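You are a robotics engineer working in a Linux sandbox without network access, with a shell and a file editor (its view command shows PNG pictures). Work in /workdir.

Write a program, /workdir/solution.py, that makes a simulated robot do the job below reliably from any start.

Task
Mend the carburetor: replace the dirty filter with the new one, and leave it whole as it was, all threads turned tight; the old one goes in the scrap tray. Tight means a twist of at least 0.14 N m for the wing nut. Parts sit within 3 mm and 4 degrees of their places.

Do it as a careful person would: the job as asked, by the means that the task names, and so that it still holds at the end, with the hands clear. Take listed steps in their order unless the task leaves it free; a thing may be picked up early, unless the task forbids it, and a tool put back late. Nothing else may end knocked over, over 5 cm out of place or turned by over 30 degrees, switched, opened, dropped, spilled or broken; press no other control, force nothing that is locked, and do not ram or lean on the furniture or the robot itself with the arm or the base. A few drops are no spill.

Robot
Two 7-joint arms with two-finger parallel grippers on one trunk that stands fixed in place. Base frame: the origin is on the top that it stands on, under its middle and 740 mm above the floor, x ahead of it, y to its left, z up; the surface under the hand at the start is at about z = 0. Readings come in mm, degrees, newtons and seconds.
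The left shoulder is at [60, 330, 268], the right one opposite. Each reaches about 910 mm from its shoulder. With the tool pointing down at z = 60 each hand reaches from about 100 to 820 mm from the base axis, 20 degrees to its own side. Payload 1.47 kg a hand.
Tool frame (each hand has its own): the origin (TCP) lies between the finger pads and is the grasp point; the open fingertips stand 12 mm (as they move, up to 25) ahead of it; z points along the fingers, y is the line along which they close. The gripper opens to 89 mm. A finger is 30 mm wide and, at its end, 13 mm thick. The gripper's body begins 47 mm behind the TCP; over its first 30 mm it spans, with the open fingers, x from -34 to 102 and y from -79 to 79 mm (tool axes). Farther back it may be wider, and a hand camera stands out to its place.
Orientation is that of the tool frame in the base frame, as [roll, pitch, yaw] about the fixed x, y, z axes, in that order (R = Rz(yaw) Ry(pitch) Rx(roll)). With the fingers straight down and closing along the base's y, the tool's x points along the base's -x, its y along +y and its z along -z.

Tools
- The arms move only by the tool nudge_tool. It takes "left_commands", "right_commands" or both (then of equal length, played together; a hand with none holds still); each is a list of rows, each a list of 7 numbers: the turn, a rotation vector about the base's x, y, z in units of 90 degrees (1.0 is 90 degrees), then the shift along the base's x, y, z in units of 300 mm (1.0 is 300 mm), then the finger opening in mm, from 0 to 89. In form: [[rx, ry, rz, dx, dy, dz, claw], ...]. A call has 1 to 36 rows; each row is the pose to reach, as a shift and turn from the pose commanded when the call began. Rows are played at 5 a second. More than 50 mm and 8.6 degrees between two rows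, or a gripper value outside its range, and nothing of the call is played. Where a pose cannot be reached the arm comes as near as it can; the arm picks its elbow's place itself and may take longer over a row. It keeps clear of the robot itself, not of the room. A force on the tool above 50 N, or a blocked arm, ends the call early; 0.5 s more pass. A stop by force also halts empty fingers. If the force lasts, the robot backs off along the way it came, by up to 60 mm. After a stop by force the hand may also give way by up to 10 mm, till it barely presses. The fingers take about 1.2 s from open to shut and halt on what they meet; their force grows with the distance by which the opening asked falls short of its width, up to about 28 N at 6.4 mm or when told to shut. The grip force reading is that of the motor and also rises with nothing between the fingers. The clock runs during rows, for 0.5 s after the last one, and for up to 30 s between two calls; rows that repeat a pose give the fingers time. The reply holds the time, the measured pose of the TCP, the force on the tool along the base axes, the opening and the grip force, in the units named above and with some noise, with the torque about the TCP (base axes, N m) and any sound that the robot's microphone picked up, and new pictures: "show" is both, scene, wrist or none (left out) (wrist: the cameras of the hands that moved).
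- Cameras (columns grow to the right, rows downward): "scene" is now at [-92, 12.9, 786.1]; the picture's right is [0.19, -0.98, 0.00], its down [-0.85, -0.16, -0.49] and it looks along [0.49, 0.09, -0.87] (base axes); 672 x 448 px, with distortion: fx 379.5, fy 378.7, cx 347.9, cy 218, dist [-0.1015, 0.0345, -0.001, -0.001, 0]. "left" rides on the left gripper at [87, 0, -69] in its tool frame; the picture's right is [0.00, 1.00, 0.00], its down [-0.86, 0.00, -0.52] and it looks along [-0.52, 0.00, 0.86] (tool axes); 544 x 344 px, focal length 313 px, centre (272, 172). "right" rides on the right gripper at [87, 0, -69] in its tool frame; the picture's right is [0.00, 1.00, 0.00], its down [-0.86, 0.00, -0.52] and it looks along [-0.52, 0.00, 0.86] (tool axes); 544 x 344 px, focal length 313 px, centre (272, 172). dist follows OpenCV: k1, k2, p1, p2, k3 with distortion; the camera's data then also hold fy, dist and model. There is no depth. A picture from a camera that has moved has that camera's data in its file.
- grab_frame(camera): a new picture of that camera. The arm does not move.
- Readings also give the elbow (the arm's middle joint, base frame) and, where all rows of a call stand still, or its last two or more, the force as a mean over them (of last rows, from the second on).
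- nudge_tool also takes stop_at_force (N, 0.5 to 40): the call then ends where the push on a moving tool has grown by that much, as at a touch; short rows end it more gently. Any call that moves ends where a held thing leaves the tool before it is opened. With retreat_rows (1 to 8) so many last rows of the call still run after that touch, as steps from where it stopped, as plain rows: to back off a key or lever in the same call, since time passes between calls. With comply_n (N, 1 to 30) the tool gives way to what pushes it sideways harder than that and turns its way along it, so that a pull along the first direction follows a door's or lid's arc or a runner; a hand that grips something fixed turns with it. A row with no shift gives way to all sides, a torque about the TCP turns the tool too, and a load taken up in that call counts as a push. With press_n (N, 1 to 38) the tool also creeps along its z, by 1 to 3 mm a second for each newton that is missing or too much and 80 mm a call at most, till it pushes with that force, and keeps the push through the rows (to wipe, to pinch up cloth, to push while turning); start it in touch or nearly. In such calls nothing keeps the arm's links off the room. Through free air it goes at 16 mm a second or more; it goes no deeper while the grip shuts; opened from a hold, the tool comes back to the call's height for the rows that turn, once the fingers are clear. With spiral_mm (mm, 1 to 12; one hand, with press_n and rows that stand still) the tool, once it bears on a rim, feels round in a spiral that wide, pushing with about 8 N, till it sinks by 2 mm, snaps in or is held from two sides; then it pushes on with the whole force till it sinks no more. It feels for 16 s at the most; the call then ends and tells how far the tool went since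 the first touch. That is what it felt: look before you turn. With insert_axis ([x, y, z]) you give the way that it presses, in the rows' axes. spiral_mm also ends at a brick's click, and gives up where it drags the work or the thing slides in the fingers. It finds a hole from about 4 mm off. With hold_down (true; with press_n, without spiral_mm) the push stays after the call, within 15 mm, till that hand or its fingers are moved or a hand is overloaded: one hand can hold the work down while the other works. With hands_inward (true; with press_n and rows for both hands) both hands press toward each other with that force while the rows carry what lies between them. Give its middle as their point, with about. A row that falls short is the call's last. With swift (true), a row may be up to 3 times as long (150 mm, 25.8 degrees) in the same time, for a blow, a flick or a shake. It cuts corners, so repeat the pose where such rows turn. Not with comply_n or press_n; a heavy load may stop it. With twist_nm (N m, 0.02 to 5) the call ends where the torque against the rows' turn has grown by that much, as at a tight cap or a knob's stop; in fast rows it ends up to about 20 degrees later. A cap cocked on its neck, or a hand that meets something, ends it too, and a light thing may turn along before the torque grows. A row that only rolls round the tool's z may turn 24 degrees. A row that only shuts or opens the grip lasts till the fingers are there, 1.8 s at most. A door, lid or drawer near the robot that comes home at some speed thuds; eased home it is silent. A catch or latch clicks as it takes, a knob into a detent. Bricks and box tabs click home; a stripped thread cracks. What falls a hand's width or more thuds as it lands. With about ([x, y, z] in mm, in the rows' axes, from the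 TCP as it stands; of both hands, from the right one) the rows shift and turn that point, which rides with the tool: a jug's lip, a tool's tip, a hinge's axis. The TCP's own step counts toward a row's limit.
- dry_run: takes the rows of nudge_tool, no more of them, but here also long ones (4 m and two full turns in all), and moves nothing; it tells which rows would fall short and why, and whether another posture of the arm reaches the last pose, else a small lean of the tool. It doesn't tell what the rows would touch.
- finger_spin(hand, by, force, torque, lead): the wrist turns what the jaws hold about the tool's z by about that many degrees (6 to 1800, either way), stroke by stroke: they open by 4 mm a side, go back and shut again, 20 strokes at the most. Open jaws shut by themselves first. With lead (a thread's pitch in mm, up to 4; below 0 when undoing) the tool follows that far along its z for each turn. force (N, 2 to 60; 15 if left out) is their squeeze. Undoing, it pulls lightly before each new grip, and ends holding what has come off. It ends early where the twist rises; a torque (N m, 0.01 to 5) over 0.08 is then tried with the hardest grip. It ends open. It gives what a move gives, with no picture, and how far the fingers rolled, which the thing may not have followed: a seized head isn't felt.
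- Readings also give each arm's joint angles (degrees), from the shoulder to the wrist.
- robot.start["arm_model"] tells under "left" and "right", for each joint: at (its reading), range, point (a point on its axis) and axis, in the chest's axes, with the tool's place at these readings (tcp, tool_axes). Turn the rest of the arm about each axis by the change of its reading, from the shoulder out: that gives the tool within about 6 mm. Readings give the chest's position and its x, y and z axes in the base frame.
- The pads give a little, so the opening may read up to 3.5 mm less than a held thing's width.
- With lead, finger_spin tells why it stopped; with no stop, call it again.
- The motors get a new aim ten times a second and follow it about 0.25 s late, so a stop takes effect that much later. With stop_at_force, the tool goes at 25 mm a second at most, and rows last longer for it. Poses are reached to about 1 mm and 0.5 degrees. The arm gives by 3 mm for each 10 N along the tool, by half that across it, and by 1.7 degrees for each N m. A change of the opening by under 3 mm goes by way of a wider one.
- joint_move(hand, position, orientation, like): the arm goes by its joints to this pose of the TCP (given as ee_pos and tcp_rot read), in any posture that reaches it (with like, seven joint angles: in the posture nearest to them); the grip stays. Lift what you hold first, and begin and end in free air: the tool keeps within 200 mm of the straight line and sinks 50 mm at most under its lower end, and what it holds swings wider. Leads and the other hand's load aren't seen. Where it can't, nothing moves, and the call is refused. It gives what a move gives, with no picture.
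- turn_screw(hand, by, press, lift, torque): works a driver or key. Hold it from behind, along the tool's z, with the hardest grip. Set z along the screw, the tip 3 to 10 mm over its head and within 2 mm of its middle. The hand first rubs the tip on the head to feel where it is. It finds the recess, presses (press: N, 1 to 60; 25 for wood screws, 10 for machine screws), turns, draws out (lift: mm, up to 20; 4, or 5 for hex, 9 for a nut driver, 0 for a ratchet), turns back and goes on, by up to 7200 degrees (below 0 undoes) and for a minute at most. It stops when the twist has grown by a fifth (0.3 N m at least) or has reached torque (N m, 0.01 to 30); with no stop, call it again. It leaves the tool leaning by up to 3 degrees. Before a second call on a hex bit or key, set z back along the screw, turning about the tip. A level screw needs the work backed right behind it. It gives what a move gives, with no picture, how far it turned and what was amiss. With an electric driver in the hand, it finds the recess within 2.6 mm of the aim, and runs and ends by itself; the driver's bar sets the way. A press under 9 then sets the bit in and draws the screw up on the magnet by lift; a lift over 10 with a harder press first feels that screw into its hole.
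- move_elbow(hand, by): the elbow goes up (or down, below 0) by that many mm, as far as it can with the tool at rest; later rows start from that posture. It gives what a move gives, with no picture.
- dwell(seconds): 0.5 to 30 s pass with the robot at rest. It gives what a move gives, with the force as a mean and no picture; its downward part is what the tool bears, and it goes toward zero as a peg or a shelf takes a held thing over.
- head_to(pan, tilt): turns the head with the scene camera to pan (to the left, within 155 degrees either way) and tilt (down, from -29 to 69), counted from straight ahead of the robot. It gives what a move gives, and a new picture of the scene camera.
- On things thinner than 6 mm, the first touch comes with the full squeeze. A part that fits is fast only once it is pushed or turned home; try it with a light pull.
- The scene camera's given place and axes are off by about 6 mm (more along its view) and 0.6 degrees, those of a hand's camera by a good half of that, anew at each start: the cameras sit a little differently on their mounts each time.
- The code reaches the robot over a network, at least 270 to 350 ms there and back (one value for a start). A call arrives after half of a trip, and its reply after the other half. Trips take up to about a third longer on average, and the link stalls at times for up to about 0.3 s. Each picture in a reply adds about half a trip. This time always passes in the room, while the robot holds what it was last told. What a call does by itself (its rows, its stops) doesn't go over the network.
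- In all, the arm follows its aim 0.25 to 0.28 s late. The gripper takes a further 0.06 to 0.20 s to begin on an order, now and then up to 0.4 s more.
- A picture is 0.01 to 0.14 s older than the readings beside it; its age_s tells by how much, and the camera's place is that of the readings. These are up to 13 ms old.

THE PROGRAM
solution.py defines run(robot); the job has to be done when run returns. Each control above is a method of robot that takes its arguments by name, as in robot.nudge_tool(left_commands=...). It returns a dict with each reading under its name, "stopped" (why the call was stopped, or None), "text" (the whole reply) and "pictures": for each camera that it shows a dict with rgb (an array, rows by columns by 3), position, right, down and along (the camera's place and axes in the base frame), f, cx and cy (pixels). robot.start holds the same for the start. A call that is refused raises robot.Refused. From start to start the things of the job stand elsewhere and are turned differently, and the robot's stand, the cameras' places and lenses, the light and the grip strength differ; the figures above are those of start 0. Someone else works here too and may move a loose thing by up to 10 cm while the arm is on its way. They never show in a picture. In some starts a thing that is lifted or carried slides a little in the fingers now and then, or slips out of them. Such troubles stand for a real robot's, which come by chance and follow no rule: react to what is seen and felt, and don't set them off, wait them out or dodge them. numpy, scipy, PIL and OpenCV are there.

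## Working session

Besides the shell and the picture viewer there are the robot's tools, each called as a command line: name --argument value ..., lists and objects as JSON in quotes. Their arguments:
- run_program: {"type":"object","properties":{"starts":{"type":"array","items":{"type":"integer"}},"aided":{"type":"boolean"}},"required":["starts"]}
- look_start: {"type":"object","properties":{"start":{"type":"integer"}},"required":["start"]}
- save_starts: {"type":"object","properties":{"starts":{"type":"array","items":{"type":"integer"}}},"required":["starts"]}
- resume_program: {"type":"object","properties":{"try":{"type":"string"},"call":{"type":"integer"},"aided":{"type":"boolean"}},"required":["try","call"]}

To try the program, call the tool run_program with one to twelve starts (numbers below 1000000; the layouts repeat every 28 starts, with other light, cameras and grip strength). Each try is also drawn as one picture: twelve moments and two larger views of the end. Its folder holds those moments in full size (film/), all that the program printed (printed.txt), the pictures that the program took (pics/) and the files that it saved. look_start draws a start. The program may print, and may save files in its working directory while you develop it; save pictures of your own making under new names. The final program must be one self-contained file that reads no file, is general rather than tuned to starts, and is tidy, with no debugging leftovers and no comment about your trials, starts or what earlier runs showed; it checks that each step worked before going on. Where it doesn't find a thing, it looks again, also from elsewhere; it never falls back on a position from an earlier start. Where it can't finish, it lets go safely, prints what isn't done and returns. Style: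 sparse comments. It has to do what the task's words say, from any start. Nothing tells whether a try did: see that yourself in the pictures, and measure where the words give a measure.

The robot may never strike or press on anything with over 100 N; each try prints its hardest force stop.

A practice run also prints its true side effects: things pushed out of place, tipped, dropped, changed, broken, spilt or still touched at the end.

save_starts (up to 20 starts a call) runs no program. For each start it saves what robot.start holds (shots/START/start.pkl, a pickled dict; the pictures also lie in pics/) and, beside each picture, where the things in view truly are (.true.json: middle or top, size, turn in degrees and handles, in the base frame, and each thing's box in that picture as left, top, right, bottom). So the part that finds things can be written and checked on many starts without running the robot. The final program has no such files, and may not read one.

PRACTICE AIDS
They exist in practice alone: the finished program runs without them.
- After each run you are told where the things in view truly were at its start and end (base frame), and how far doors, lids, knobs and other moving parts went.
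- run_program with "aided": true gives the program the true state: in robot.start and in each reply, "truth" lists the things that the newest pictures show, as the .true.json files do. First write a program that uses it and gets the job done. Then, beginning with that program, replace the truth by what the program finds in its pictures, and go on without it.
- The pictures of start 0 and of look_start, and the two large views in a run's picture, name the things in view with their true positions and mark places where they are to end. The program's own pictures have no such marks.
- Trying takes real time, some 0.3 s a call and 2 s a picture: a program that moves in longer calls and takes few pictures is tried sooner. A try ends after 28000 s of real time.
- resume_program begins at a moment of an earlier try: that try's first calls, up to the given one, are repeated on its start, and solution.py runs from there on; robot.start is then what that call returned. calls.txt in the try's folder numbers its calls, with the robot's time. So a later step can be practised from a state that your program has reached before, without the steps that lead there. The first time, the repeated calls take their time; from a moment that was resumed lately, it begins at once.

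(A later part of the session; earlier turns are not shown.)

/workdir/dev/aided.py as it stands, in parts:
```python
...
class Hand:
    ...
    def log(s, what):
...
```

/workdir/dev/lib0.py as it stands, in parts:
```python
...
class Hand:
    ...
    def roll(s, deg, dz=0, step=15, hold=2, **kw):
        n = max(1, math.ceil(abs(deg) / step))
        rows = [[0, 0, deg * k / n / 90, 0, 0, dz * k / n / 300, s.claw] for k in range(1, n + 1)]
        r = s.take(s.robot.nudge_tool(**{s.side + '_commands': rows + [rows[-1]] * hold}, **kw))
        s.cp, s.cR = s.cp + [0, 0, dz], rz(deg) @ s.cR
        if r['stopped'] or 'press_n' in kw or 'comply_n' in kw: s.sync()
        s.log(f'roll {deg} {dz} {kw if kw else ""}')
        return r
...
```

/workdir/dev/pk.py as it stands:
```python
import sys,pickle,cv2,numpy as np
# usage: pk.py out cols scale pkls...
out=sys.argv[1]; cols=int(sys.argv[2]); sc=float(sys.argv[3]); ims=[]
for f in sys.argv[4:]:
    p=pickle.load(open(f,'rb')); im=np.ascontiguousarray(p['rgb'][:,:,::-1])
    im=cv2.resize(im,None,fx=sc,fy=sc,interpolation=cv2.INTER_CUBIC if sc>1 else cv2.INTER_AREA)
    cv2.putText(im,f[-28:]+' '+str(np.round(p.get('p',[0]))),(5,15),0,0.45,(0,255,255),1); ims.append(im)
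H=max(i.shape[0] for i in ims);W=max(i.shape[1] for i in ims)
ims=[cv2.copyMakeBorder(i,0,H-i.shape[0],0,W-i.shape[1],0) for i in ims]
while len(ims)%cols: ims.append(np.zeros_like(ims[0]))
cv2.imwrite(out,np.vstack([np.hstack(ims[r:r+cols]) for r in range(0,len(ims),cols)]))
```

View /workdir/dev/v.png

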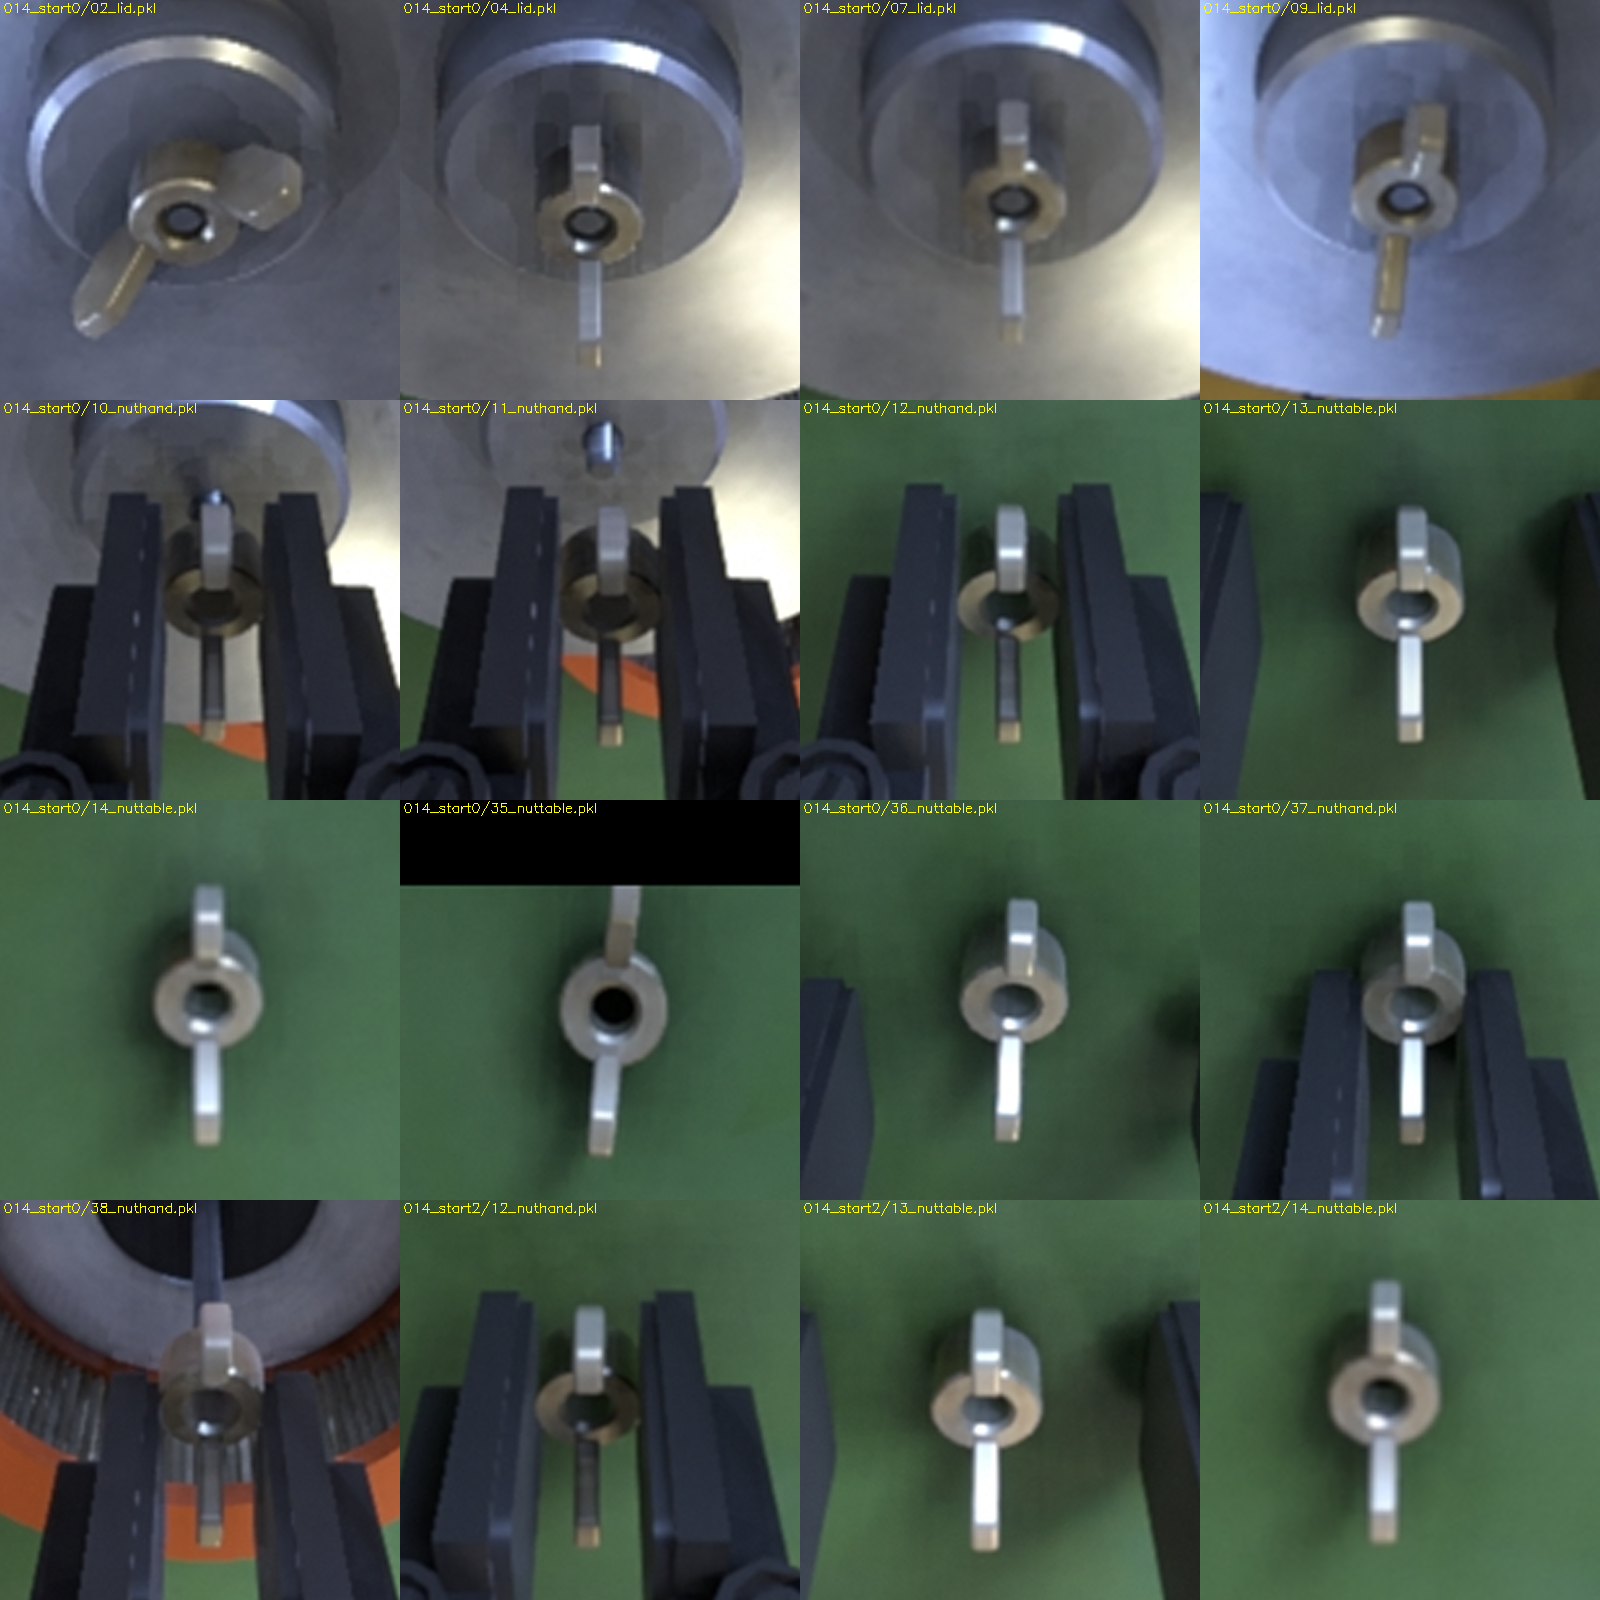

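```bash
cd /workdir && python - <<'E'
import pickle,glob
for f in sorted(glob.glob('runs/00[4-9]*/*.pkl')):
    p=pickle.load(open(f,'rb')); print(f,[k for k in p.keys() if k not in('rgb','right','down','along','f','cx','cy','age_s')],p['position'],p['along'].round(2))
E
python dev/pk.py dev/v.png 3 1 runs/004*/a_side*.pkl runs/005*/b[0-4].pkl runs/007*/c*.pkl runs/008*/d[0-3].pkl
```

```text
runs/004_start1/a_new.pkl ['position'] [ 159.5 -226.5  268.5] [ 0.52 -0.   -0.86]
runs/004_start1/a_side30.pkl ['position'] [ 302.6 -199.   273.9] [-0.    0.88 -0.48]
runs/004_start1/a_side55.pkl ['position'] [ 300.4 -203.4  266.4] [ 0.    0.89 -0.45]
runs/004_start1/a_side55near.pkl ['position'] [ 299.1 -201.1  264.5] [ 0.    0.9  -0.44]
runs/004_start1/a_top215.pkl ['position'] [213.4  28.3 284. ] [ 0.52 -0.   -0.86]
runs/004_start1/a_top240.pkl ['position'] [213.4  25.8 308. ] [ 0.52 -0.   -0.86]
runs/004_start1/a_top330.pkl ['position'] [213.4  33.8 396.8] [ 0.52 -0.   -0.86]
runs/005_start1/b0.pkl ['position', 'p', 'R', 'truth'] [300.5 114.7 272.1] [ 0.   -0.51 -0.86]
runs/005_start1/b1.pkl ['position', 'p', 'R', 'truth'] [299.6 115.  271.9] [ 0.   -0.51 -0.86]
runs/005_start1/b2.pkl ['position', 'p', 'R', 'truth'] [363.2 -30.  271.8] [-0.38  0.35 -0.86]
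runs/005_start1/b3.pkl ['position', 'p', 'R', 'truth'] [221.7 -10.6 274.6] [ 0.47  0.24 -0.85]
runs/005_start1/b4.pkl ['position', 'p', 'R', 'truth'] [221.1 -11.1 276.1] [ 0.46  0.24 -0.85]
runs/007_start1/c0.pkl ['position', 'p', 'R', 'truth'] [300.7 117.1 280.8] [-0.01 -0.52 -0.85]
runs/007_start1/c1.pkl ['position', 'p', 'R', 'truth'] [299.3 118.2 300.4] [-0.   -0.52 -0.86]
runs/007_start1/c2.pkl ['position', 'p', 'R', 'truth'] [298.8 116.4 342.3] [-0.   -0.52 -0.86]
runs/008_start1/d0.pkl ['position', 'p', 'R', 'truth'] [420.1 -41.1 109.8] [-0.   -0.52 -0.86]
runs/008_start1/d1.pkl ['position', 'p', 'R', 'truth'] [421.7 -43.3  94.6] [-0.   -0.52 -0.86]
runs/008_start1/d2.pkl ['position', 'p', 'R', 'truth'] [420.1 -43.  149.1] [ 0.   -0.52 -0.86]
runs/008_start1/d3.pkl ['position', 'p', 'R', 'truth'] [212.5  28.7 252.3] [ 0.52  0.   -0.86]
runs/008_start1/d4.pkl ['position', 'p', 'R', 'truth'] [212.4  28.7 252.4] [ 0.52  0.   -0.86]
runs/008_start1/d5.pkl ['position', 'p', 'R', 'truth'] [213.8  29.6 327.7] [ 0.52  0.   -0.86]
runs/008_start1/d6.pkl ['position', 'p', 'R', 'truth'] [215.1  30.8 370.2] [ 0.52 -0.   -0.86]
runs/008_start1/d7.pkl ['position', 'p', 'R', 'truth'] [214.9  32.5 299.7] [ 0.52 -0.   -0.86]
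runs/008_start1/d8.pkl ['position', 'p', 'R', 'truth'] [214.1 130.2 329. ] [ 0.52 -0.   -0.86]
runs/009_start1/e0.pkl ['position', 'p', 'R', 'truth'] [212.7  99.5 216.5] [ 0.52 -0.   -0.86]
runs/009_start1/e1.pkl ['position', 'p', 'R', 'truth'] [212.7  99.6 216.6] [ 0.52 -0.   -0.86]
runs/009_start1/e2.pkl ['position', 'p', 'R', 'truth'] [214.2  97.  325.1] [ 0.52  0.   -0.86]
runs/009_start1/e3.pkl ['position', 'p', 'R', 'truth'] [193.8 376.1 140. ] [ 0.52 -0.   -0.86]
runs/009_start1/e4.pkl ['position', 'p', 'R', 'truth'] [214.7  25.2 327.9] [ 0.52  0.02 -0.86]
runs/009_start1/e5.pkl ['position', 'p', 'R', 'truth'] [213.3  28.4 280.5] [ 0.52  0.02 -0.86]
runs/009_start1/e6.pkl ['position', 'p', 'R', 'truth'] [330.  180.1 477.6] [ 0.   -0.93 -0.36]
runs/009_start1/e7.pkl ['position', 'p', 'R', 'truth'] [299.3 244.6 242.1] [-0.   -0.94 -0.35]
```

View /workdir/dev/v.png

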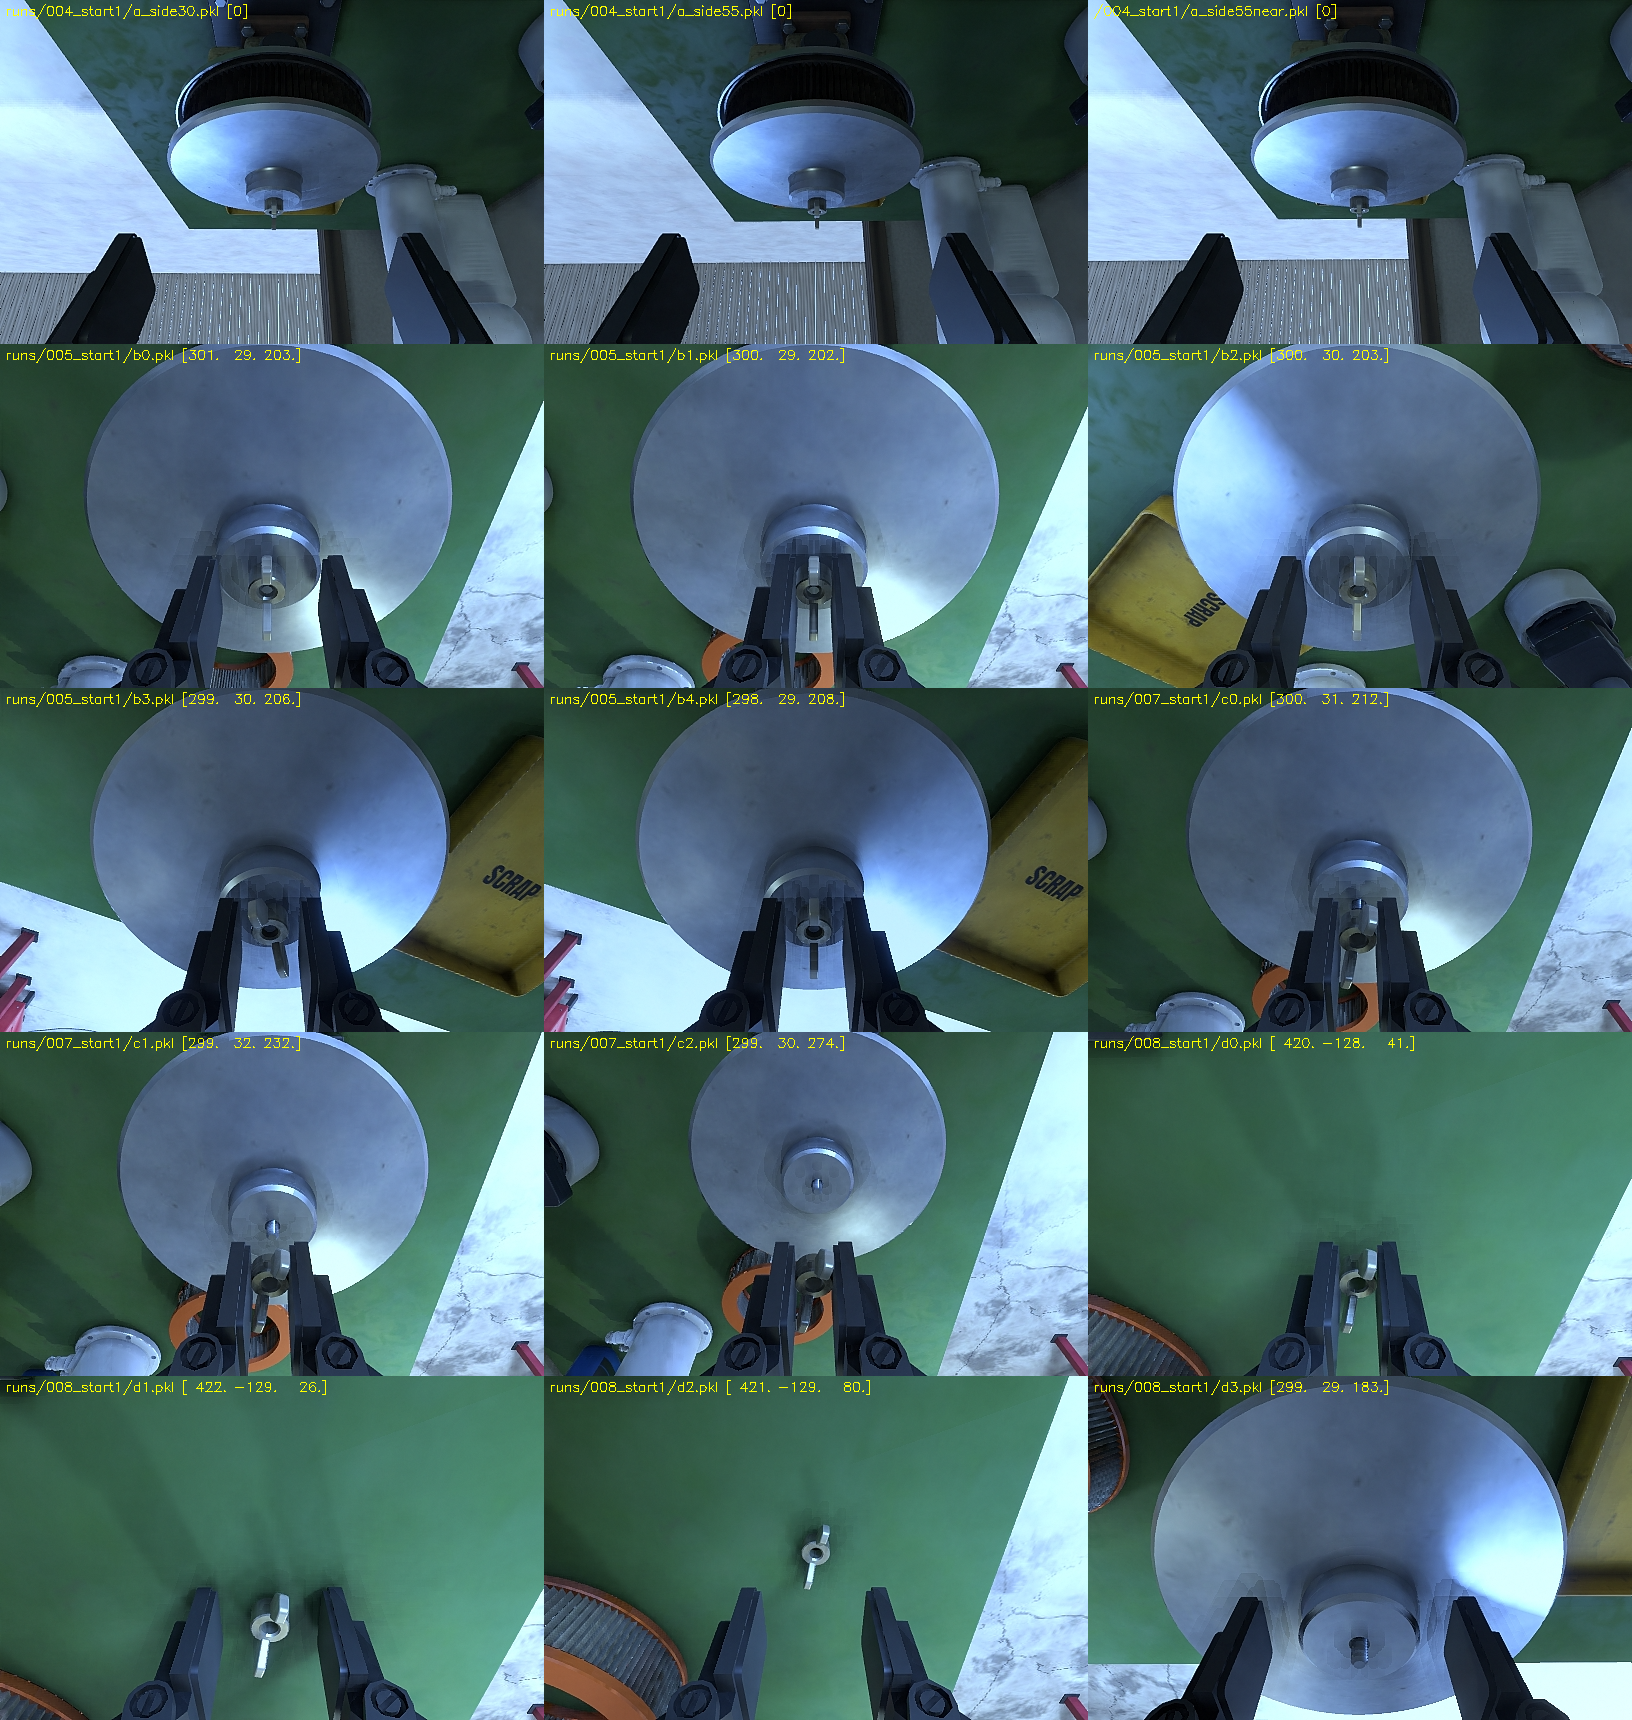

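```bash
cd /workdir && cat > dev/vis.py <<'E'
import math
import cv2
import numpy as np
from scipy.spatial.transform import Rotation as Rot

RNG = np.random.default_rng(0)
UP = np.array([0.0, 0.0, 1.0])


def rz(deg):
    return Rot.from_euler('z', deg, degrees=True).as_matrix()


def turned(vec):
    return Rot.from_rotvec(vec, degrees=True).as_matrix()


def ramp(x, lo, hi):
    return np.clip((x - lo) / (hi - lo), 0, 1)


# An edge sample is [point, tangent, normal of one face, normal of the other, 1 if a crease shows].
def outline_normals(outline):
    side = np.roll(outline, -1, 0) - outline
    return np.c_[side[:, 1], -side[:, 0]] / np.linalg.norm(side, axis=1)[:, None]


def lathe(profile, corners, step, crease=0):
    profile = np.array(profile, float)
    normals = outline_normals(profile)
    rows = []
    for i in corners:
        r, z = profile[i]
        for a in np.linspace(0, 2 * np.pi, round(2 * np.pi * r / step), endpoint=False):
            out = np.array([math.cos(a), math.sin(a), 0])
            faces = [n[0] * out + n[1] * UP for n in (normals[i - 1], normals[i])]
            rows.append(np.r_[r * out + z * UP, np.cross(UP, out), faces[0], faces[1], crease])
    return np.array(rows)


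def prism(outline, lo, hi, step, axes=np.eye(3), skip=(), crease=1, ends=(0, 1)):
    outline = np.array(outline, float)
    normals = np.c_[outline_normals(outline), np.zeros(len(outline))]
    rows = []

    def edge(a, b, n1, n2):
        length = np.linalg.norm(b - a)
        n = max(1, round(length / step))
        for k in range(n):
            parts = a + (b - a) * (k + 0.5) / n, (b - a) / length, n1, n2
            rows.append(np.r_[np.concatenate([v @ axes for v in parts]), crease])
    for i, (a, b) in enumerate(zip(outline, np.roll(outline, -1, 0))):
        if i not in skip:
            for end in ends:
                z = (lo, hi)[end]
                edge(np.r_[a, z], np.r_[b, z], normals[i], UP * (2 * end - 1))
            if (i - 1) % len(outline) not in skip:
                edge(np.r_[a, lo], np.r_[a, hi], normals[i - 1], normals[i])
    return np.array(rows)


class View:
    def __init__(self, pic, mount=np.zeros(6), hidden=()):
        axes = np.array([pic['right'], pic['down'], pic['along']], float)
        self.eye = np.array(pic['position'], float) + mount[:3] @ axes
        self.axes = turned(mount[3:]).T @ axes
        self.focal = np.array([pic['f'], pic.get('fy', pic['f'])])
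        self.centre = np.array([pic['cx'], pic['cy']]) - 0.5
        self.dist = np.array(pic.get('dist', np.zeros(5)), float)
        self.rgb = cv2.GaussianBlur(pic['rgb'].astype(np.float32), (0, 0), 0.6)
        self.clear = np.zeros(self.rgb.shape[:2], np.float32)
        self.clear[2:-2, 2:-2] = 1
        for solid in hidden:
            cv2.fillConvexPoly(self.clear, cv2.convexHull(self.project(solid).astype(np.int32)), 0)
        self.fields = {}

    def distort(self, x, y):
        if self.dist.any():
            k1, k2, p1, p2, k3 = self.dist
            r2 = x * x + y * y
            g = 1 + r2 * (k1 + r2 * (k2 + r2 * k3))
            x, y = (x * g + 2 * p1 * x * y + p2 * (r2 + 2 * x * x), y * g + p1 * (r2 + 2 * y * y) + 2 * p2 * x * y)
        return x * self.focal[0] + self.centre[0], y * self.focal[1] + self.centre[1]

    def project(self, points):
        q = (points - self.eye) @ self.axes.T
        depth = np.maximum(q[..., 2], 5)
        return np.stack(self.distort(q[..., 0] / depth, q[..., 1] / depth), -1)

    def feature(self, name):
        r, g, b = cv2.split(self.rgb)
        if name == 'any':
            return np.log(self.rgb + 25) / 1.7
        if name == 'green':
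            return (g - (r + b) / 2) / 40
        if name == 'red':
            return (r - g) / 100
        red, blue = np.log((r + 6) / (g + 6)), np.log((b + 6) / (g + 6))
        if name == 'orange':
            return ramp(red, 0.2, 0.5) * ramp(red - blue, 0.3, 0.6)
        if name == 'yellow':
            return ramp(red - blue, 0.25, 0.6) * ramp(red, -0.2, 0.05) * ramp(red, 0.55, 0.35)
        return ramp(red + blue, -0.5, -0.1) * ramp(red - blue, 0.7, 0.4)

    def field(self, name, blur):
        """Edge strength and doubled edge direction as a two-channel picture."""
        if (name, 0) not in self.fields:
            image = self.feature(name)
            gx, gy = (np.atleast_3d(cv2.Scharr(image, -1, *d, scale=1 / 32)) for d in ((1, 0), (0, 1)))
            z = np.stack([(gy * gy - gx * gx).sum(2), -2 * (gx * gy).sum(2)], -1)
            size = np.sqrt(np.linalg.norm(z, axis=2)) + 1e-9
            gain = self.clear / (size * (size + 0.06))
            self.fields[name, 0] = (z * gain[..., None]).astype(np.float32)
        if (name, blur) not in self.fields:
            self.fields[name, blur] = cv2.GaussianBlur(self.fields[name, 0], (0, 0), blur)
        return self.fields[name, blur]

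    def match(self, model, name, blur, centres, turns):
        """For each pose and edge sample: how well the picture agrees, and how much of it shows."""
        model = model.astype(np.float32)
        point, tangent, n1, n2 = (model[:, i:i + 3] for i in (0, 3, 6, 9))
        to_cam = (self.axes @ turns).astype(np.float32)
        offset = ((centres - self.eye) @ self.axes.T).astype(np.float32)
        eye = -np.einsum('nij,ni->nj', to_cam, offset)
        front1, front2 = (eye @ n.T > (n * point).sum(1) for n in (n1, n2))
        shown = (front1 ^ front2) | (front1 & (model[:, 12] > 0))
        q = (to_cam.reshape(-1, 3) @ point.T).reshape(len(centres), 3, -1) + offset[..., None]
        t = (to_cam.reshape(-1, 3) @ tangent.T).reshape(q.shape)
        depth = np.maximum(q[:, 2], 5)
        x, y = q[:, 0] / depth, q[:, 1] / depth
        tx, ty = t[:, 0] - x * t[:, 2], t[:, 1] - y * t[:, 2]
        length = np.sqrt(tx * tx + ty * ty) + 1e-6
        u, v = (a.astype(np.float32) for a in self.distort(x, y))
        z = cv2.remap(self.field(name, blur), u, v, cv2.INTER_LINEAR)
        agree = (z[..., 0] * (tx * tx - ty * ty) + z[..., 1] * 2 * tx * ty) / length ** 2
        weight = shown * np.minimum(length, 1) * (x * x + y * y < 2.5)
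        return agree, weight * cv2.remap(self.clear, u, v, cv2.INTER_NEAREST)


def score(views, model, name, blur, centres, turns):
    total = np.zeros(len(centres))
    for view in views:
        for i in range(0, len(centres), 500):
            agree, weight = view.match(model, name, blur, centres[i:i + 500], turns[i:i + 500])
            total[i:i + 500] += (agree * weight).sum(1)
    return total


def climb(views, model, name, centre, turn, moves, blurs, count=60, rounds=7):
    """Cross-entropy search. Each row of moves is a shift and a turn vector of one standard deviation."""
    n = len(moves)
    mean, root = np.zeros(n), np.eye(n)
    for blur in blurs:
        for _ in range(rounds):
            x = mean + RNG.standard_normal((count, n)) @ root.T
            x[0] = mean
            step = x @ moves
            best = x[np.argsort(-score(views, model, name, blur, centre + step[:, :3], turned(step[:, 3:]) @ turn))[:count // 5]]
            spread = (best - mean).T @ (best - mean) / len(best)
            mean, root = best.mean(0), np.linalg.cholesky(0.7 * spread + 0.3 * root @ root.T + 1e-9 * np.eye(n))
    step = mean @ moves
    return centre + step[:3], turned(step[3:]) @ turn


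def support(views, model, name, centre, turn):
    pairs = [view.match(model, name, 0.7, centre[None], turn[None]) for view in views]
    agree, weight = (np.concatenate(a, 1) for a in zip(*pairs))
    return float(((agree > 0.2) * weight).sum() / (weight.sum() + 1e-6)), float(weight.sum() / len(views))
E
cat > dev/t1.py <<'E'
import sys,pickle,glob,time; sys.path.insert(0,'dev')
from vis import *
np.set_printoptions(precision=2,suppress=True,linewidth=170)
def fingers(p,R,w):
    tip=math.sqrt(55**2-(w/2-8.9)**2)-30
    out=[]
    for s in(-1,1):
        pts=[[x,s*(w/2+y),tip+z] for x in(-17,17) for y,z in((-1,1.5),(9,1.5),(17,-18),(36,-40),(-1,-45))]
        out.append(np.array(pts)@R.T+p)
    return out
def load(f,mount=np.zeros(6)):
    p=pickle.load(open(f,'rb'))
    v=View(p,mount,fingers(p['p'],p['R'],p['width']) if p['cam']!='scene' else ())
    v.T={t['name']:t for t in p['truth']}; v.pic=p; v.name=f
    return v
def draw(v,model,c,R,name='any',s=2,col=(0,0,255),im=None):
    if im is None:
        im=v.pic['rgb'][:,:,::-1].copy(); im[v.clear==0]//=2; im[v.clear==0,0]+=60
        im=cv2.resize(im,None,fx=s,fy=s,interpolation=cv2.INTER_CUBIC)
    a,w=v.match(model,name,0.7,c[None],R[None])
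    for (x,y),aa,ww in zip(v.project(model[:,:3]@R.T+c),a[0],w[0]):
        if ww>0.05: cv2.circle(im,(int((x+.5)*s*8-4),int((y+.5)*s*8-4)),10,(0,255,255) if aa>.2 else col,-1,cv2.LINE_AA,3)
    return im
def tile(ims,cols,f='dev/v.png'):
    while len(ims)%cols: ims.append(ims[0]*0)
    cv2.imwrite(f,np.vstack([np.hstack(ims[i:i+cols]) for i in range(0,len(ims),cols)]))
def lid(r=86,h1=5,r2=83,h2=8): return lathe([(0,0),(r,0),(r,h1),(r2,h2),(22,13)],(1,2,3),5)
XYZ=np.c_[np.eye(3),np.zeros((3,3))]
if __name__=='__main__':
    ims=[]
    for f in sorted(glob.glob('runs/014_start2/0?_lid.pkl')):
        v=load(f); c0=np.array([*v.T['air cleaner top']['centre'][:2],143.])
        t=time.time()
        c,R=climb([v],lid(),'grey',c0+[6,-5,3],np.eye(3),XYZ*6,(6,3,1.5))
        c2,R=climb([v],lid(),'green',c,np.eye(3),XYZ*1,(1.5,.7))
        c3,R=climb([v],lid(),'green',c,np.eye(3),XYZ*1,(1.5,.7))
        print(f,v.axes@(c-c0),v.axes@(c2-c0),c3-c2,support([v],lid(),'green',c2,R),support([v],lid(),'grey',c2,R),time.time()-t)
        ims.append(draw(v,lid(),c2,R,'green',1.5))
    tile(ims[4:],2)
E
python dev/t1.py
```

```text
runs/014_start2/01_lid.pkl [ 0.29  0.44 -1.07] [ 0.18 -0.26  0.88] [ 0.02  0.   -0.02] (0.8954752087593079, 105.07315826416016) (0.7817130088806152, 105.07315826416016) 0.26398348808288574
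runs/014_start2/02_lid.pkl [ 0.73 -0.84  0.3 ] [ 0.99 -1.12  1.06] [ 0.02  0.   -0.  ] (0.94071364402771, 100.33277893066406) (0.7921082973480225, 100.33277893066406) 0.23024296760559082
runs/014_start2/03_lid.pkl [ 1.3  -0.83  0.05] [ 1.35 -0.63  1.99] [ 0.    0.02 -0.  ] (1.0, 104.34542846679688) (0.8570298552513123, 104.34542846679688) 0.2427980899810791
runs/014_start2/04_lid.pkl [ 1.44 -0.32  1.15] [1.34 0.04 2.25] [0.   0.01 0.01] (0.9393092393875122, 96.91531372070312) (0.7474076747894287, 96.91531372070312) 0.2568809986114502
runs/014_start2/06_lid.pkl [-1.93 -0.42 -7.03] [-2.12 -1.02 -5.92] [0.   0.01 0.01] (0.9906848073005676, 105.23983764648438) (0.9621859192848206, 105.23983764648438) 0.22095322608947754
runs/014_start2/07_lid.pkl [-1.26  0.25 -4.79] [-1.25  0.53 -3.94] [-0. -0.  0.] (0.9031355381011963, 101.21019744873047) (0.766338050365448, 101.21019744873047) 0.22134971618652344
runs/014_start2/08_lid.pkl [-1.45 -0.92 -7.2 ] [-1.25 -1.25 -6.26] [-0.01 -0.01 -0.04] (0.9904462695121765, 104.48585510253906) (0.923547625541687, 104.48585510253906) 0.2774991989135742
runs/014_start2/09_lid.pkl [-2.34 -0.33 -5.77] [-2.1  -0.91 -5.2 ] [ 0.  0. -0.] (0.9399560689926147, 96.07965087890625) (0.7415025234222412, 96.07965087890625) 0.225419282913208
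```

View /workdir/dev/v.png

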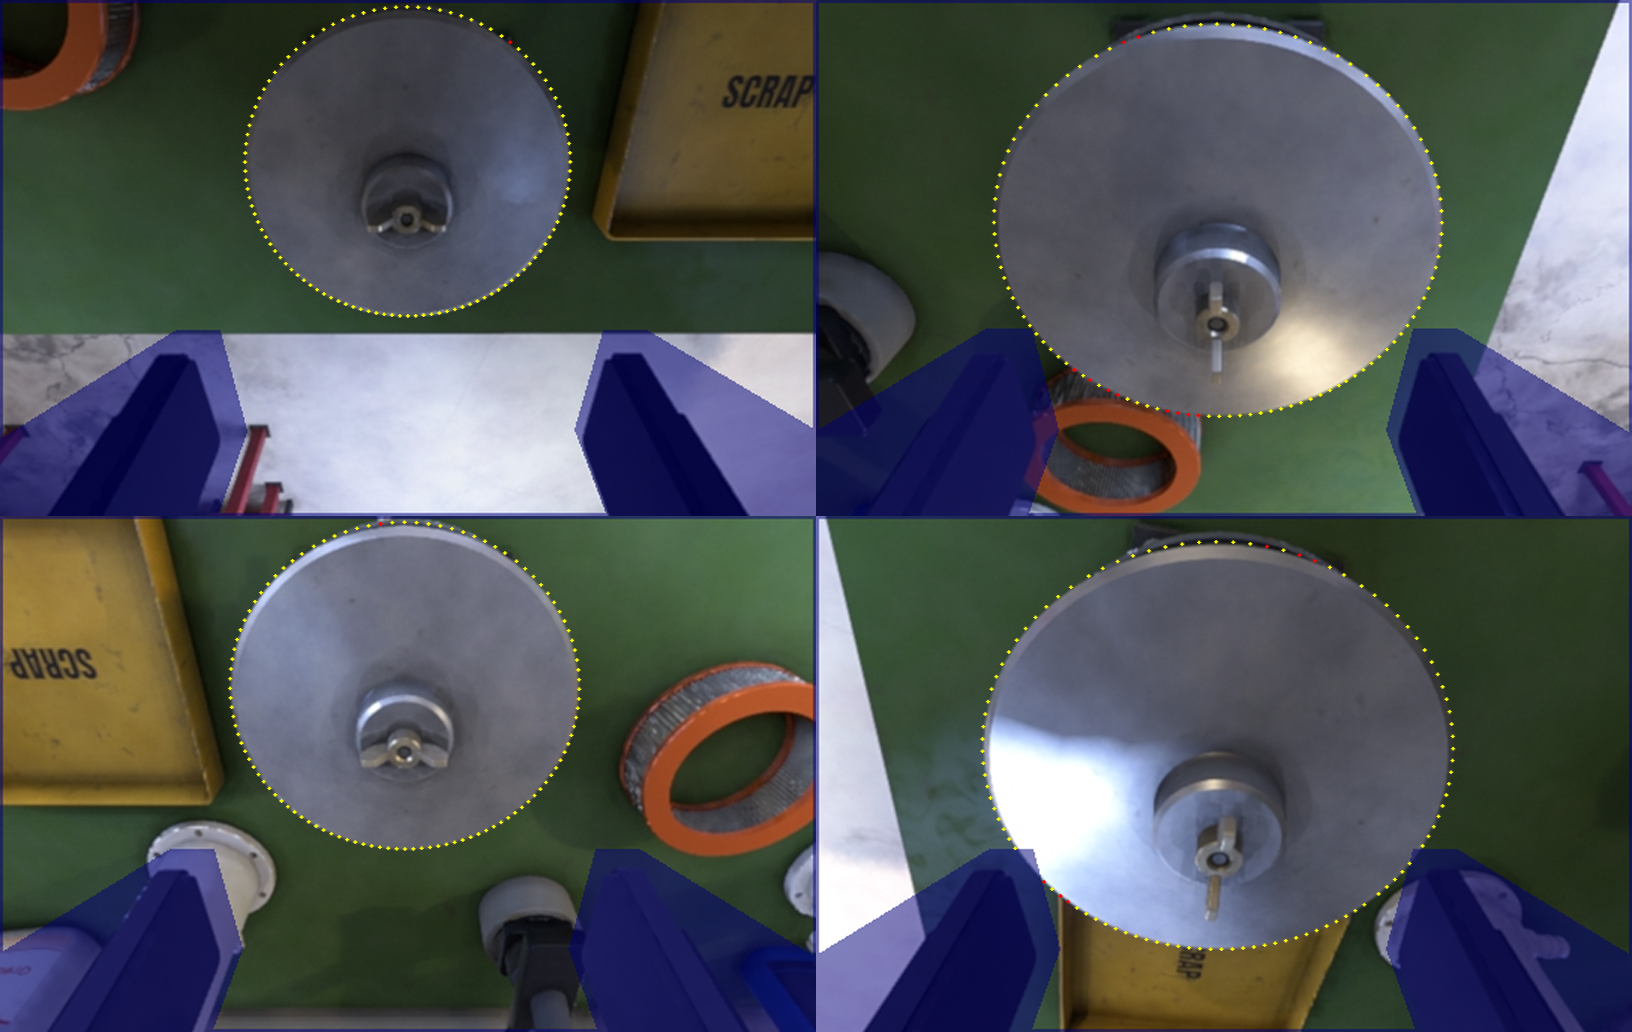

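```bash
cd /workdir && cat > dev/t2.py <<'E'
from t1 import *
from scipy.optimize import minimize
def setmount(v,m):
    p=v.pic; axes=np.array([p['right'],p['down'],p['along']],float)
    v.eye=np.array(p['position'],float)+m[:3]@axes; v.axes=turned(m[3:]).T@axes
def circ(r,z,n=90):
    a=np.linspace(0,2*np.pi,n,endpoint=False); o=np.c_[np.cos(a),np.sin(a),0*a]
    return np.c_[o*r+z*UP,np.cross(UP,o),np.tile(UP,(n,1)),np.tile(UP,(n,1)),np.ones(n)]
def rzmap(vs,cs,rs,zs,name):
    M=np.zeros((len(zs),len(rs)))
    for j,r in enumerate(rs):
        for v,c in zip(vs,cs):
            a,w=v.match(circ(r,0),name,0.5,c+np.outer(zs,UP),np.tile(np.eye(3),(len(zs),1,1)))
            M[:,j]+=(a*w).sum(1)/90/len(vs)
    return M
def show(M,rs,zs,s):
    im=cv2.applyColorMap(np.clip(M/M.max()*255,0,255).astype(np.uint8)[::-1],cv2.COLORMAP_INFERNO)
    im=cv2.resize(im,None,fx=s,fy=s,interpolation=cv2.INTER_NEAREST)
    for j,r in enumerate(rs):
        if abs(r/2-round(r/2))<1e-6: cv2.putText(im,f'{r:.0f}',(j*s-4,im.shape[0]-3),0,.35,(255,255,255)); im[-20:-12,j*s+s//2]=255
    for j,z in enumerate(zs[::-1]):
        if abs(z/2-round(z/2))<1e-6: cv2.putText(im,f'{z:.0f}',(0,j*s+s//2+4),0,.35,(255,255,255)); im[j*s+s//2,18:26]=255
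    return im
def calib(vs,cs,model,name,m):
    for blur in(2,1,.6):
        def f(x):
            t=0
            for v,c in zip(vs,cs): setmount(v,x*[1,1,1,.3,.3,.3]); t+=score([v],model,name,blur,c[None],np.eye(3)[None])[0]
            return -t+0.05*x[5]**2
        m=minimize(f,m/[1,1,1,.3,.3,.3],method='Powell',options=dict(xtol=.01,ftol=1e-5)).x*[1,1,1,.3,.3,.3]
    for v in vs: setmount(v,m)
    return m,f(m/[1,1,1,.3,.3,.3])
if __name__=='__main__':
    fs=[f for k in('06','07','08','09','10','11','15') for f in glob.glob(f'runs/014_start2/{k}*.pkl')]
    vs=[load(f) for f in fs]; cs=[np.array([300,130,143.])]*len(vs)
    m,s=calib(vs,cs,lid(),'any',np.array([1.5,0,4,0,0,0])); print(m,s)
    ims=[]
    for rs,zs in((np.arange(74,90,.25),np.arange(-6,18,.25)),(np.arange(12,28,.25),np.arange(10,34,.25)),(np.arange(1,17,.25),np.arange(28,52,.25))):
        ims.append(show(rzmap(vs,cs,rs,zs,'any'),rs,zs,8))
    tile(ims,3)
E
cd /workdir && PYTHONPATH=dev python dev/t2.py
```

```text
Traceback (most recent call last):
  File "/workdir/dev/t2.py", line 1, in <module>
    from t1 import *
  File "/workdir/dev/t1.py", line 2, in <module>
    from vis import *
  File "/workdir/dev/vis.py", line 2, in <module>
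    import cv2
ModuleNotFoundError: No module named 'cv2'
```

View /workdir/dev/v.png

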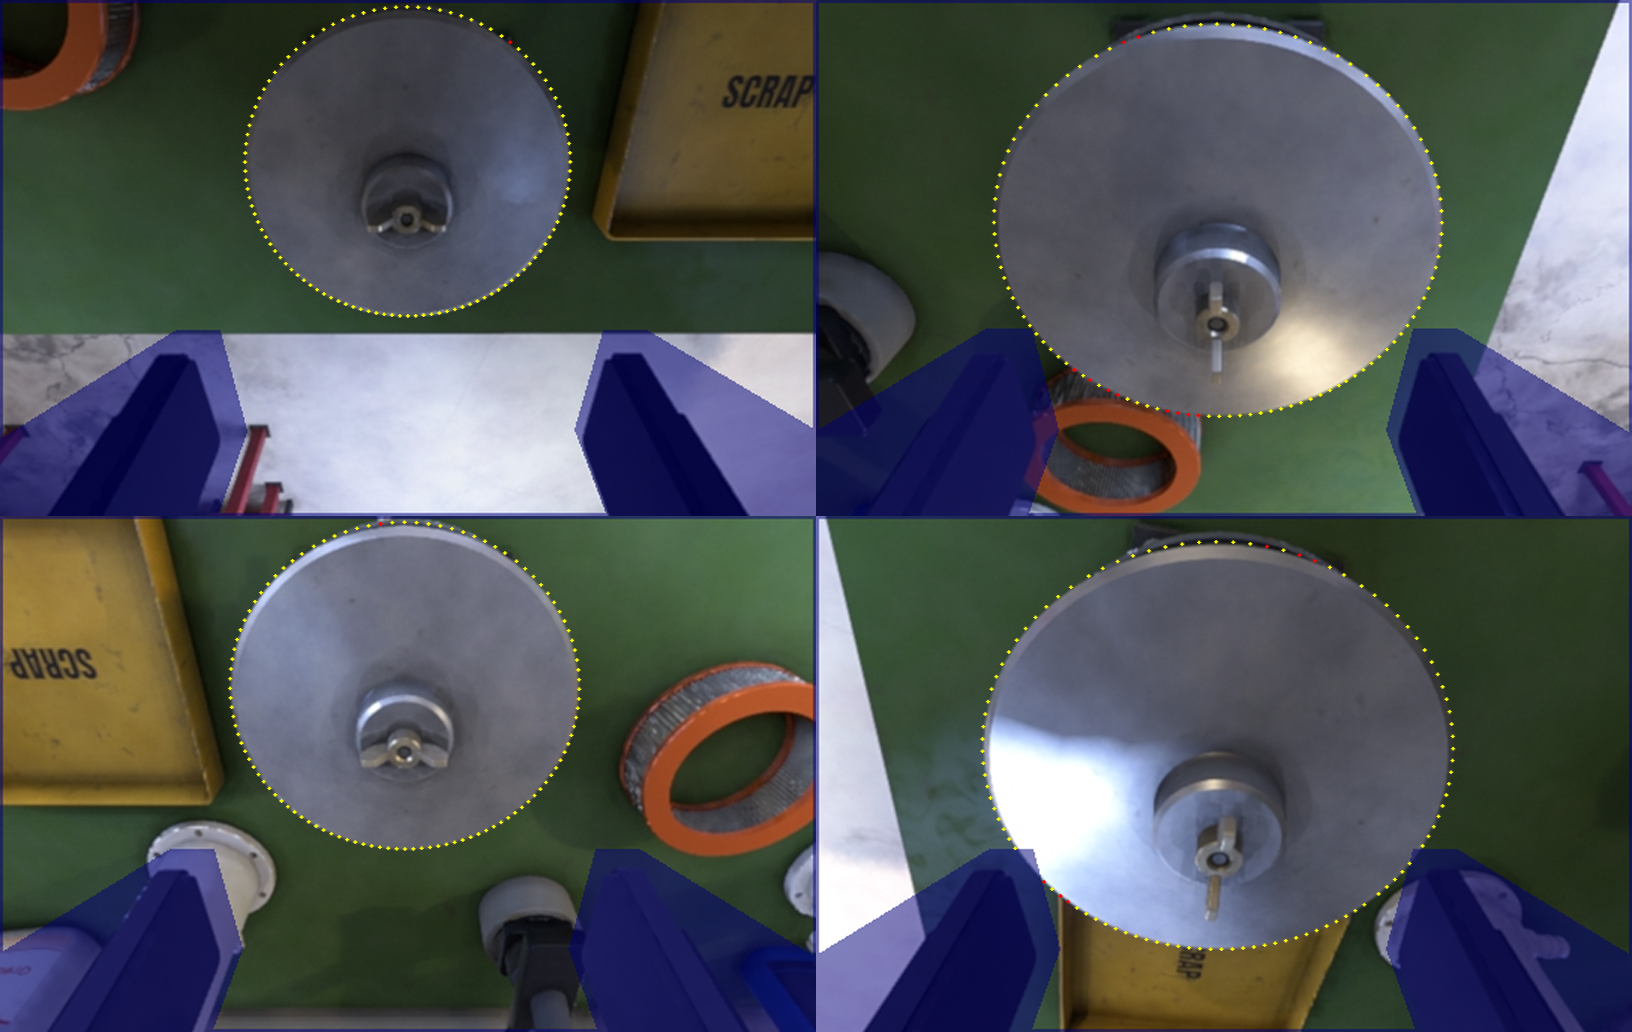

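```bash
cd /workdir && python dev/t2.py
```

```text
[ 1.58  0.3   4.25  0.    0.01 -0.31] -390.2183437813773
```

View /workdir/dev/v.png

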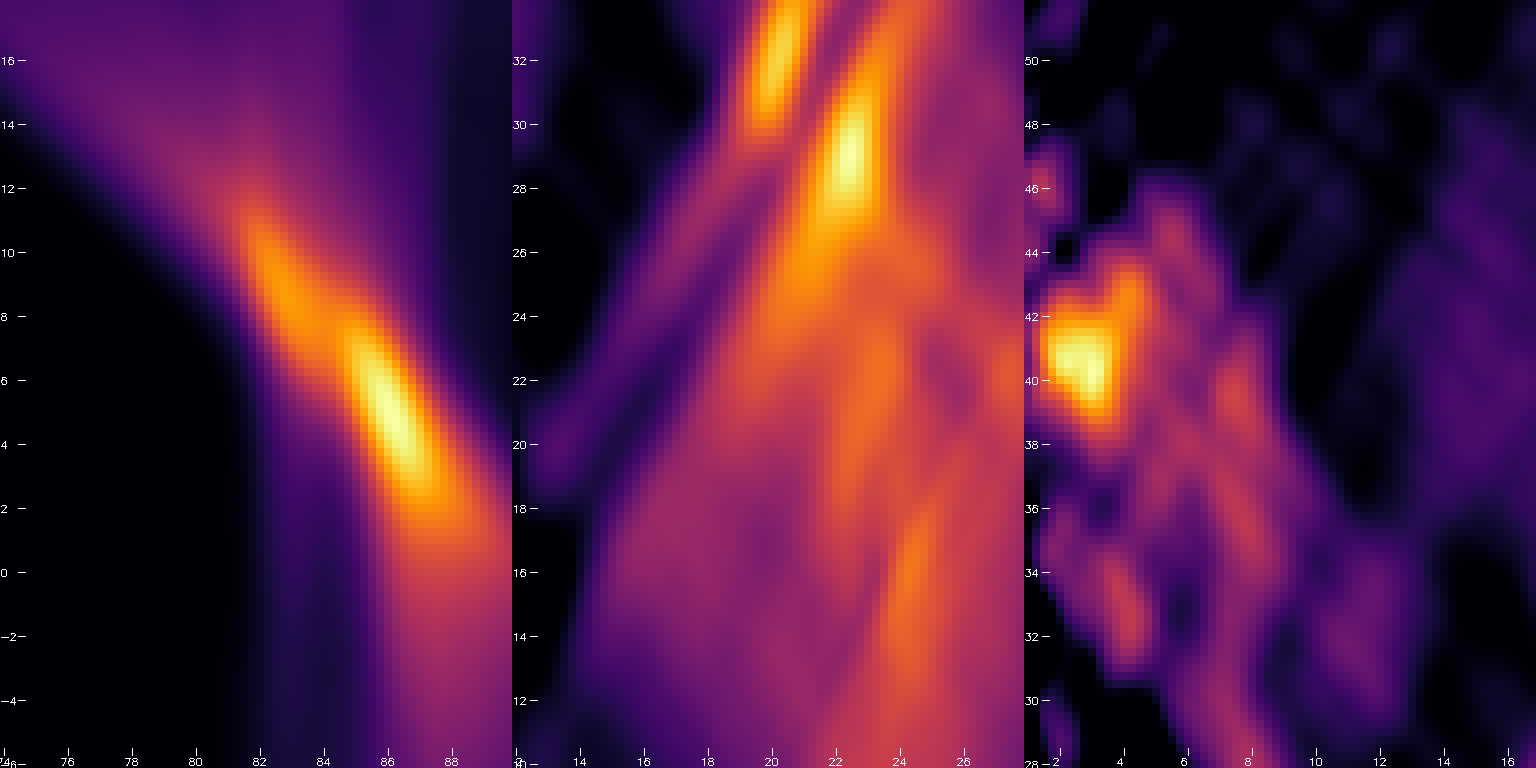

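```bash
cd /workdir && cat > dev/t3.py <<'E'
from t2 import *
def load2(f):
    p=pickle.load(open(f,'rb'))
    v=View(p,np.zeros(6),fingers(p['p'],p['R'],40 if 'width' not in p else p['width']) if 'p' in p else ())
    v.pic=p; v.name=f; return v
G=[([load2(f) for k in('06','07','08','09','10','11','15') for f in glob.glob(f'runs/014_start2/{k}*.pkl')],[300,130,143.]),
   ([load2(f) for k in('06','07','08','09','10','11','15') for f in glob.glob(f'runs/014_start0/{k}*.pkl')],[300,80,143.]),
   ([load2(f) for f in glob.glob('runs/004*/a_[st]*.pkl')+glob.glob('runs/007*/c*.pkl')],[300,30,143.])]
def model(q):
    h1,r2,h2,rb,hb,rt,r0,z0=q
    return lathe([(0,0),(86,0),(86,h1),(r2,h2),(r0,z0),(rb,hb),(rt,31),(0,31)],(1,2,3),5.3,1),lathe([(0,0),(86,0),(86,h1),(r2,h2),(r0,z0),(rb,hb),(rt,31),(0,31)],(5,6),2.5,1)
q=np.array([4.5,83,8,22.2,28.3,19.7,24,15]); ms=[np.array([1.5,0,4,0,0,0]),np.zeros(6),np.zeros(6)]
for it in range(3):
    for i,(vs,c) in enumerate(G):
        if it==0: ms[i],s=calib(vs,[np.array(c)]*len(vs),lid(),'green',ms[i])
        ms[i],s=calib(vs,[np.array(c)]*len(vs),np.vstack(model(q)),'any',ms[i]); print(ms[i],s)
    f=lambda x:-sum(score(vs,np.vstack(model(np.r_[x,24,15])),'any',.6,np.array([c]),np.eye(3)[None])[0] for vs,c in G)
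    q[:6]=minimize(f,q[:6],method='Nelder-Mead',options=dict(initial_simplex=q[:6]+np.vstack([np.zeros(6),.4*np.eye(6)]),maxfev=250)).x; print(q)
pickle.dump(ms,open('dev/mounts.pkl','wb'))
ims=[]
for v in G[2][0][:6]:
    ims.append(draw(v,np.vstack(model(q)),np.array(G[2][1]),np.eye(3),'any',1.5))
tile(ims,2)
E
python dev/t3.py
```

```text
[ 1.37  0.05  4.71 -0.03  0.04 -0.1 ] -797.7528140437381
[-1.72 -0.33  1.99  0.07  0.07  0.02] -829.5519162000248
[ 1.38 -0.67 -2.16  0.08 -0.07  0.3 ] -889.4084977520998
[ 5.04 83.09  7.33 22.38 28.42 20.07 24.   15.  ]
[ 1.4  -0.38  4.68 -0.1   0.05 -0.07] -880.6328505857321
[-1.81 -0.46  2.02  0.06  0.12 -0.06] -915.0571712410493
[ 1.51 -0.86 -2.04  0.08 -0.09  0.31] -946.2056427969706
[ 4.96 83.09  7.27 22.55 28.54 20.19 24.   15.  ]
[ 1.46 -0.43  4.67 -0.12  0.04 -0.17] -887.4221188181524
[-1.93 -0.5   2.08  0.06  0.16 -0.1 ] -922.6574195485908
[ 1.49 -0.85 -2.    0.08 -0.08  0.2 ] -956.8947403075161
[ 4.97 83.1   7.25 22.53 28.61 20.24 24.   15.  ]
```

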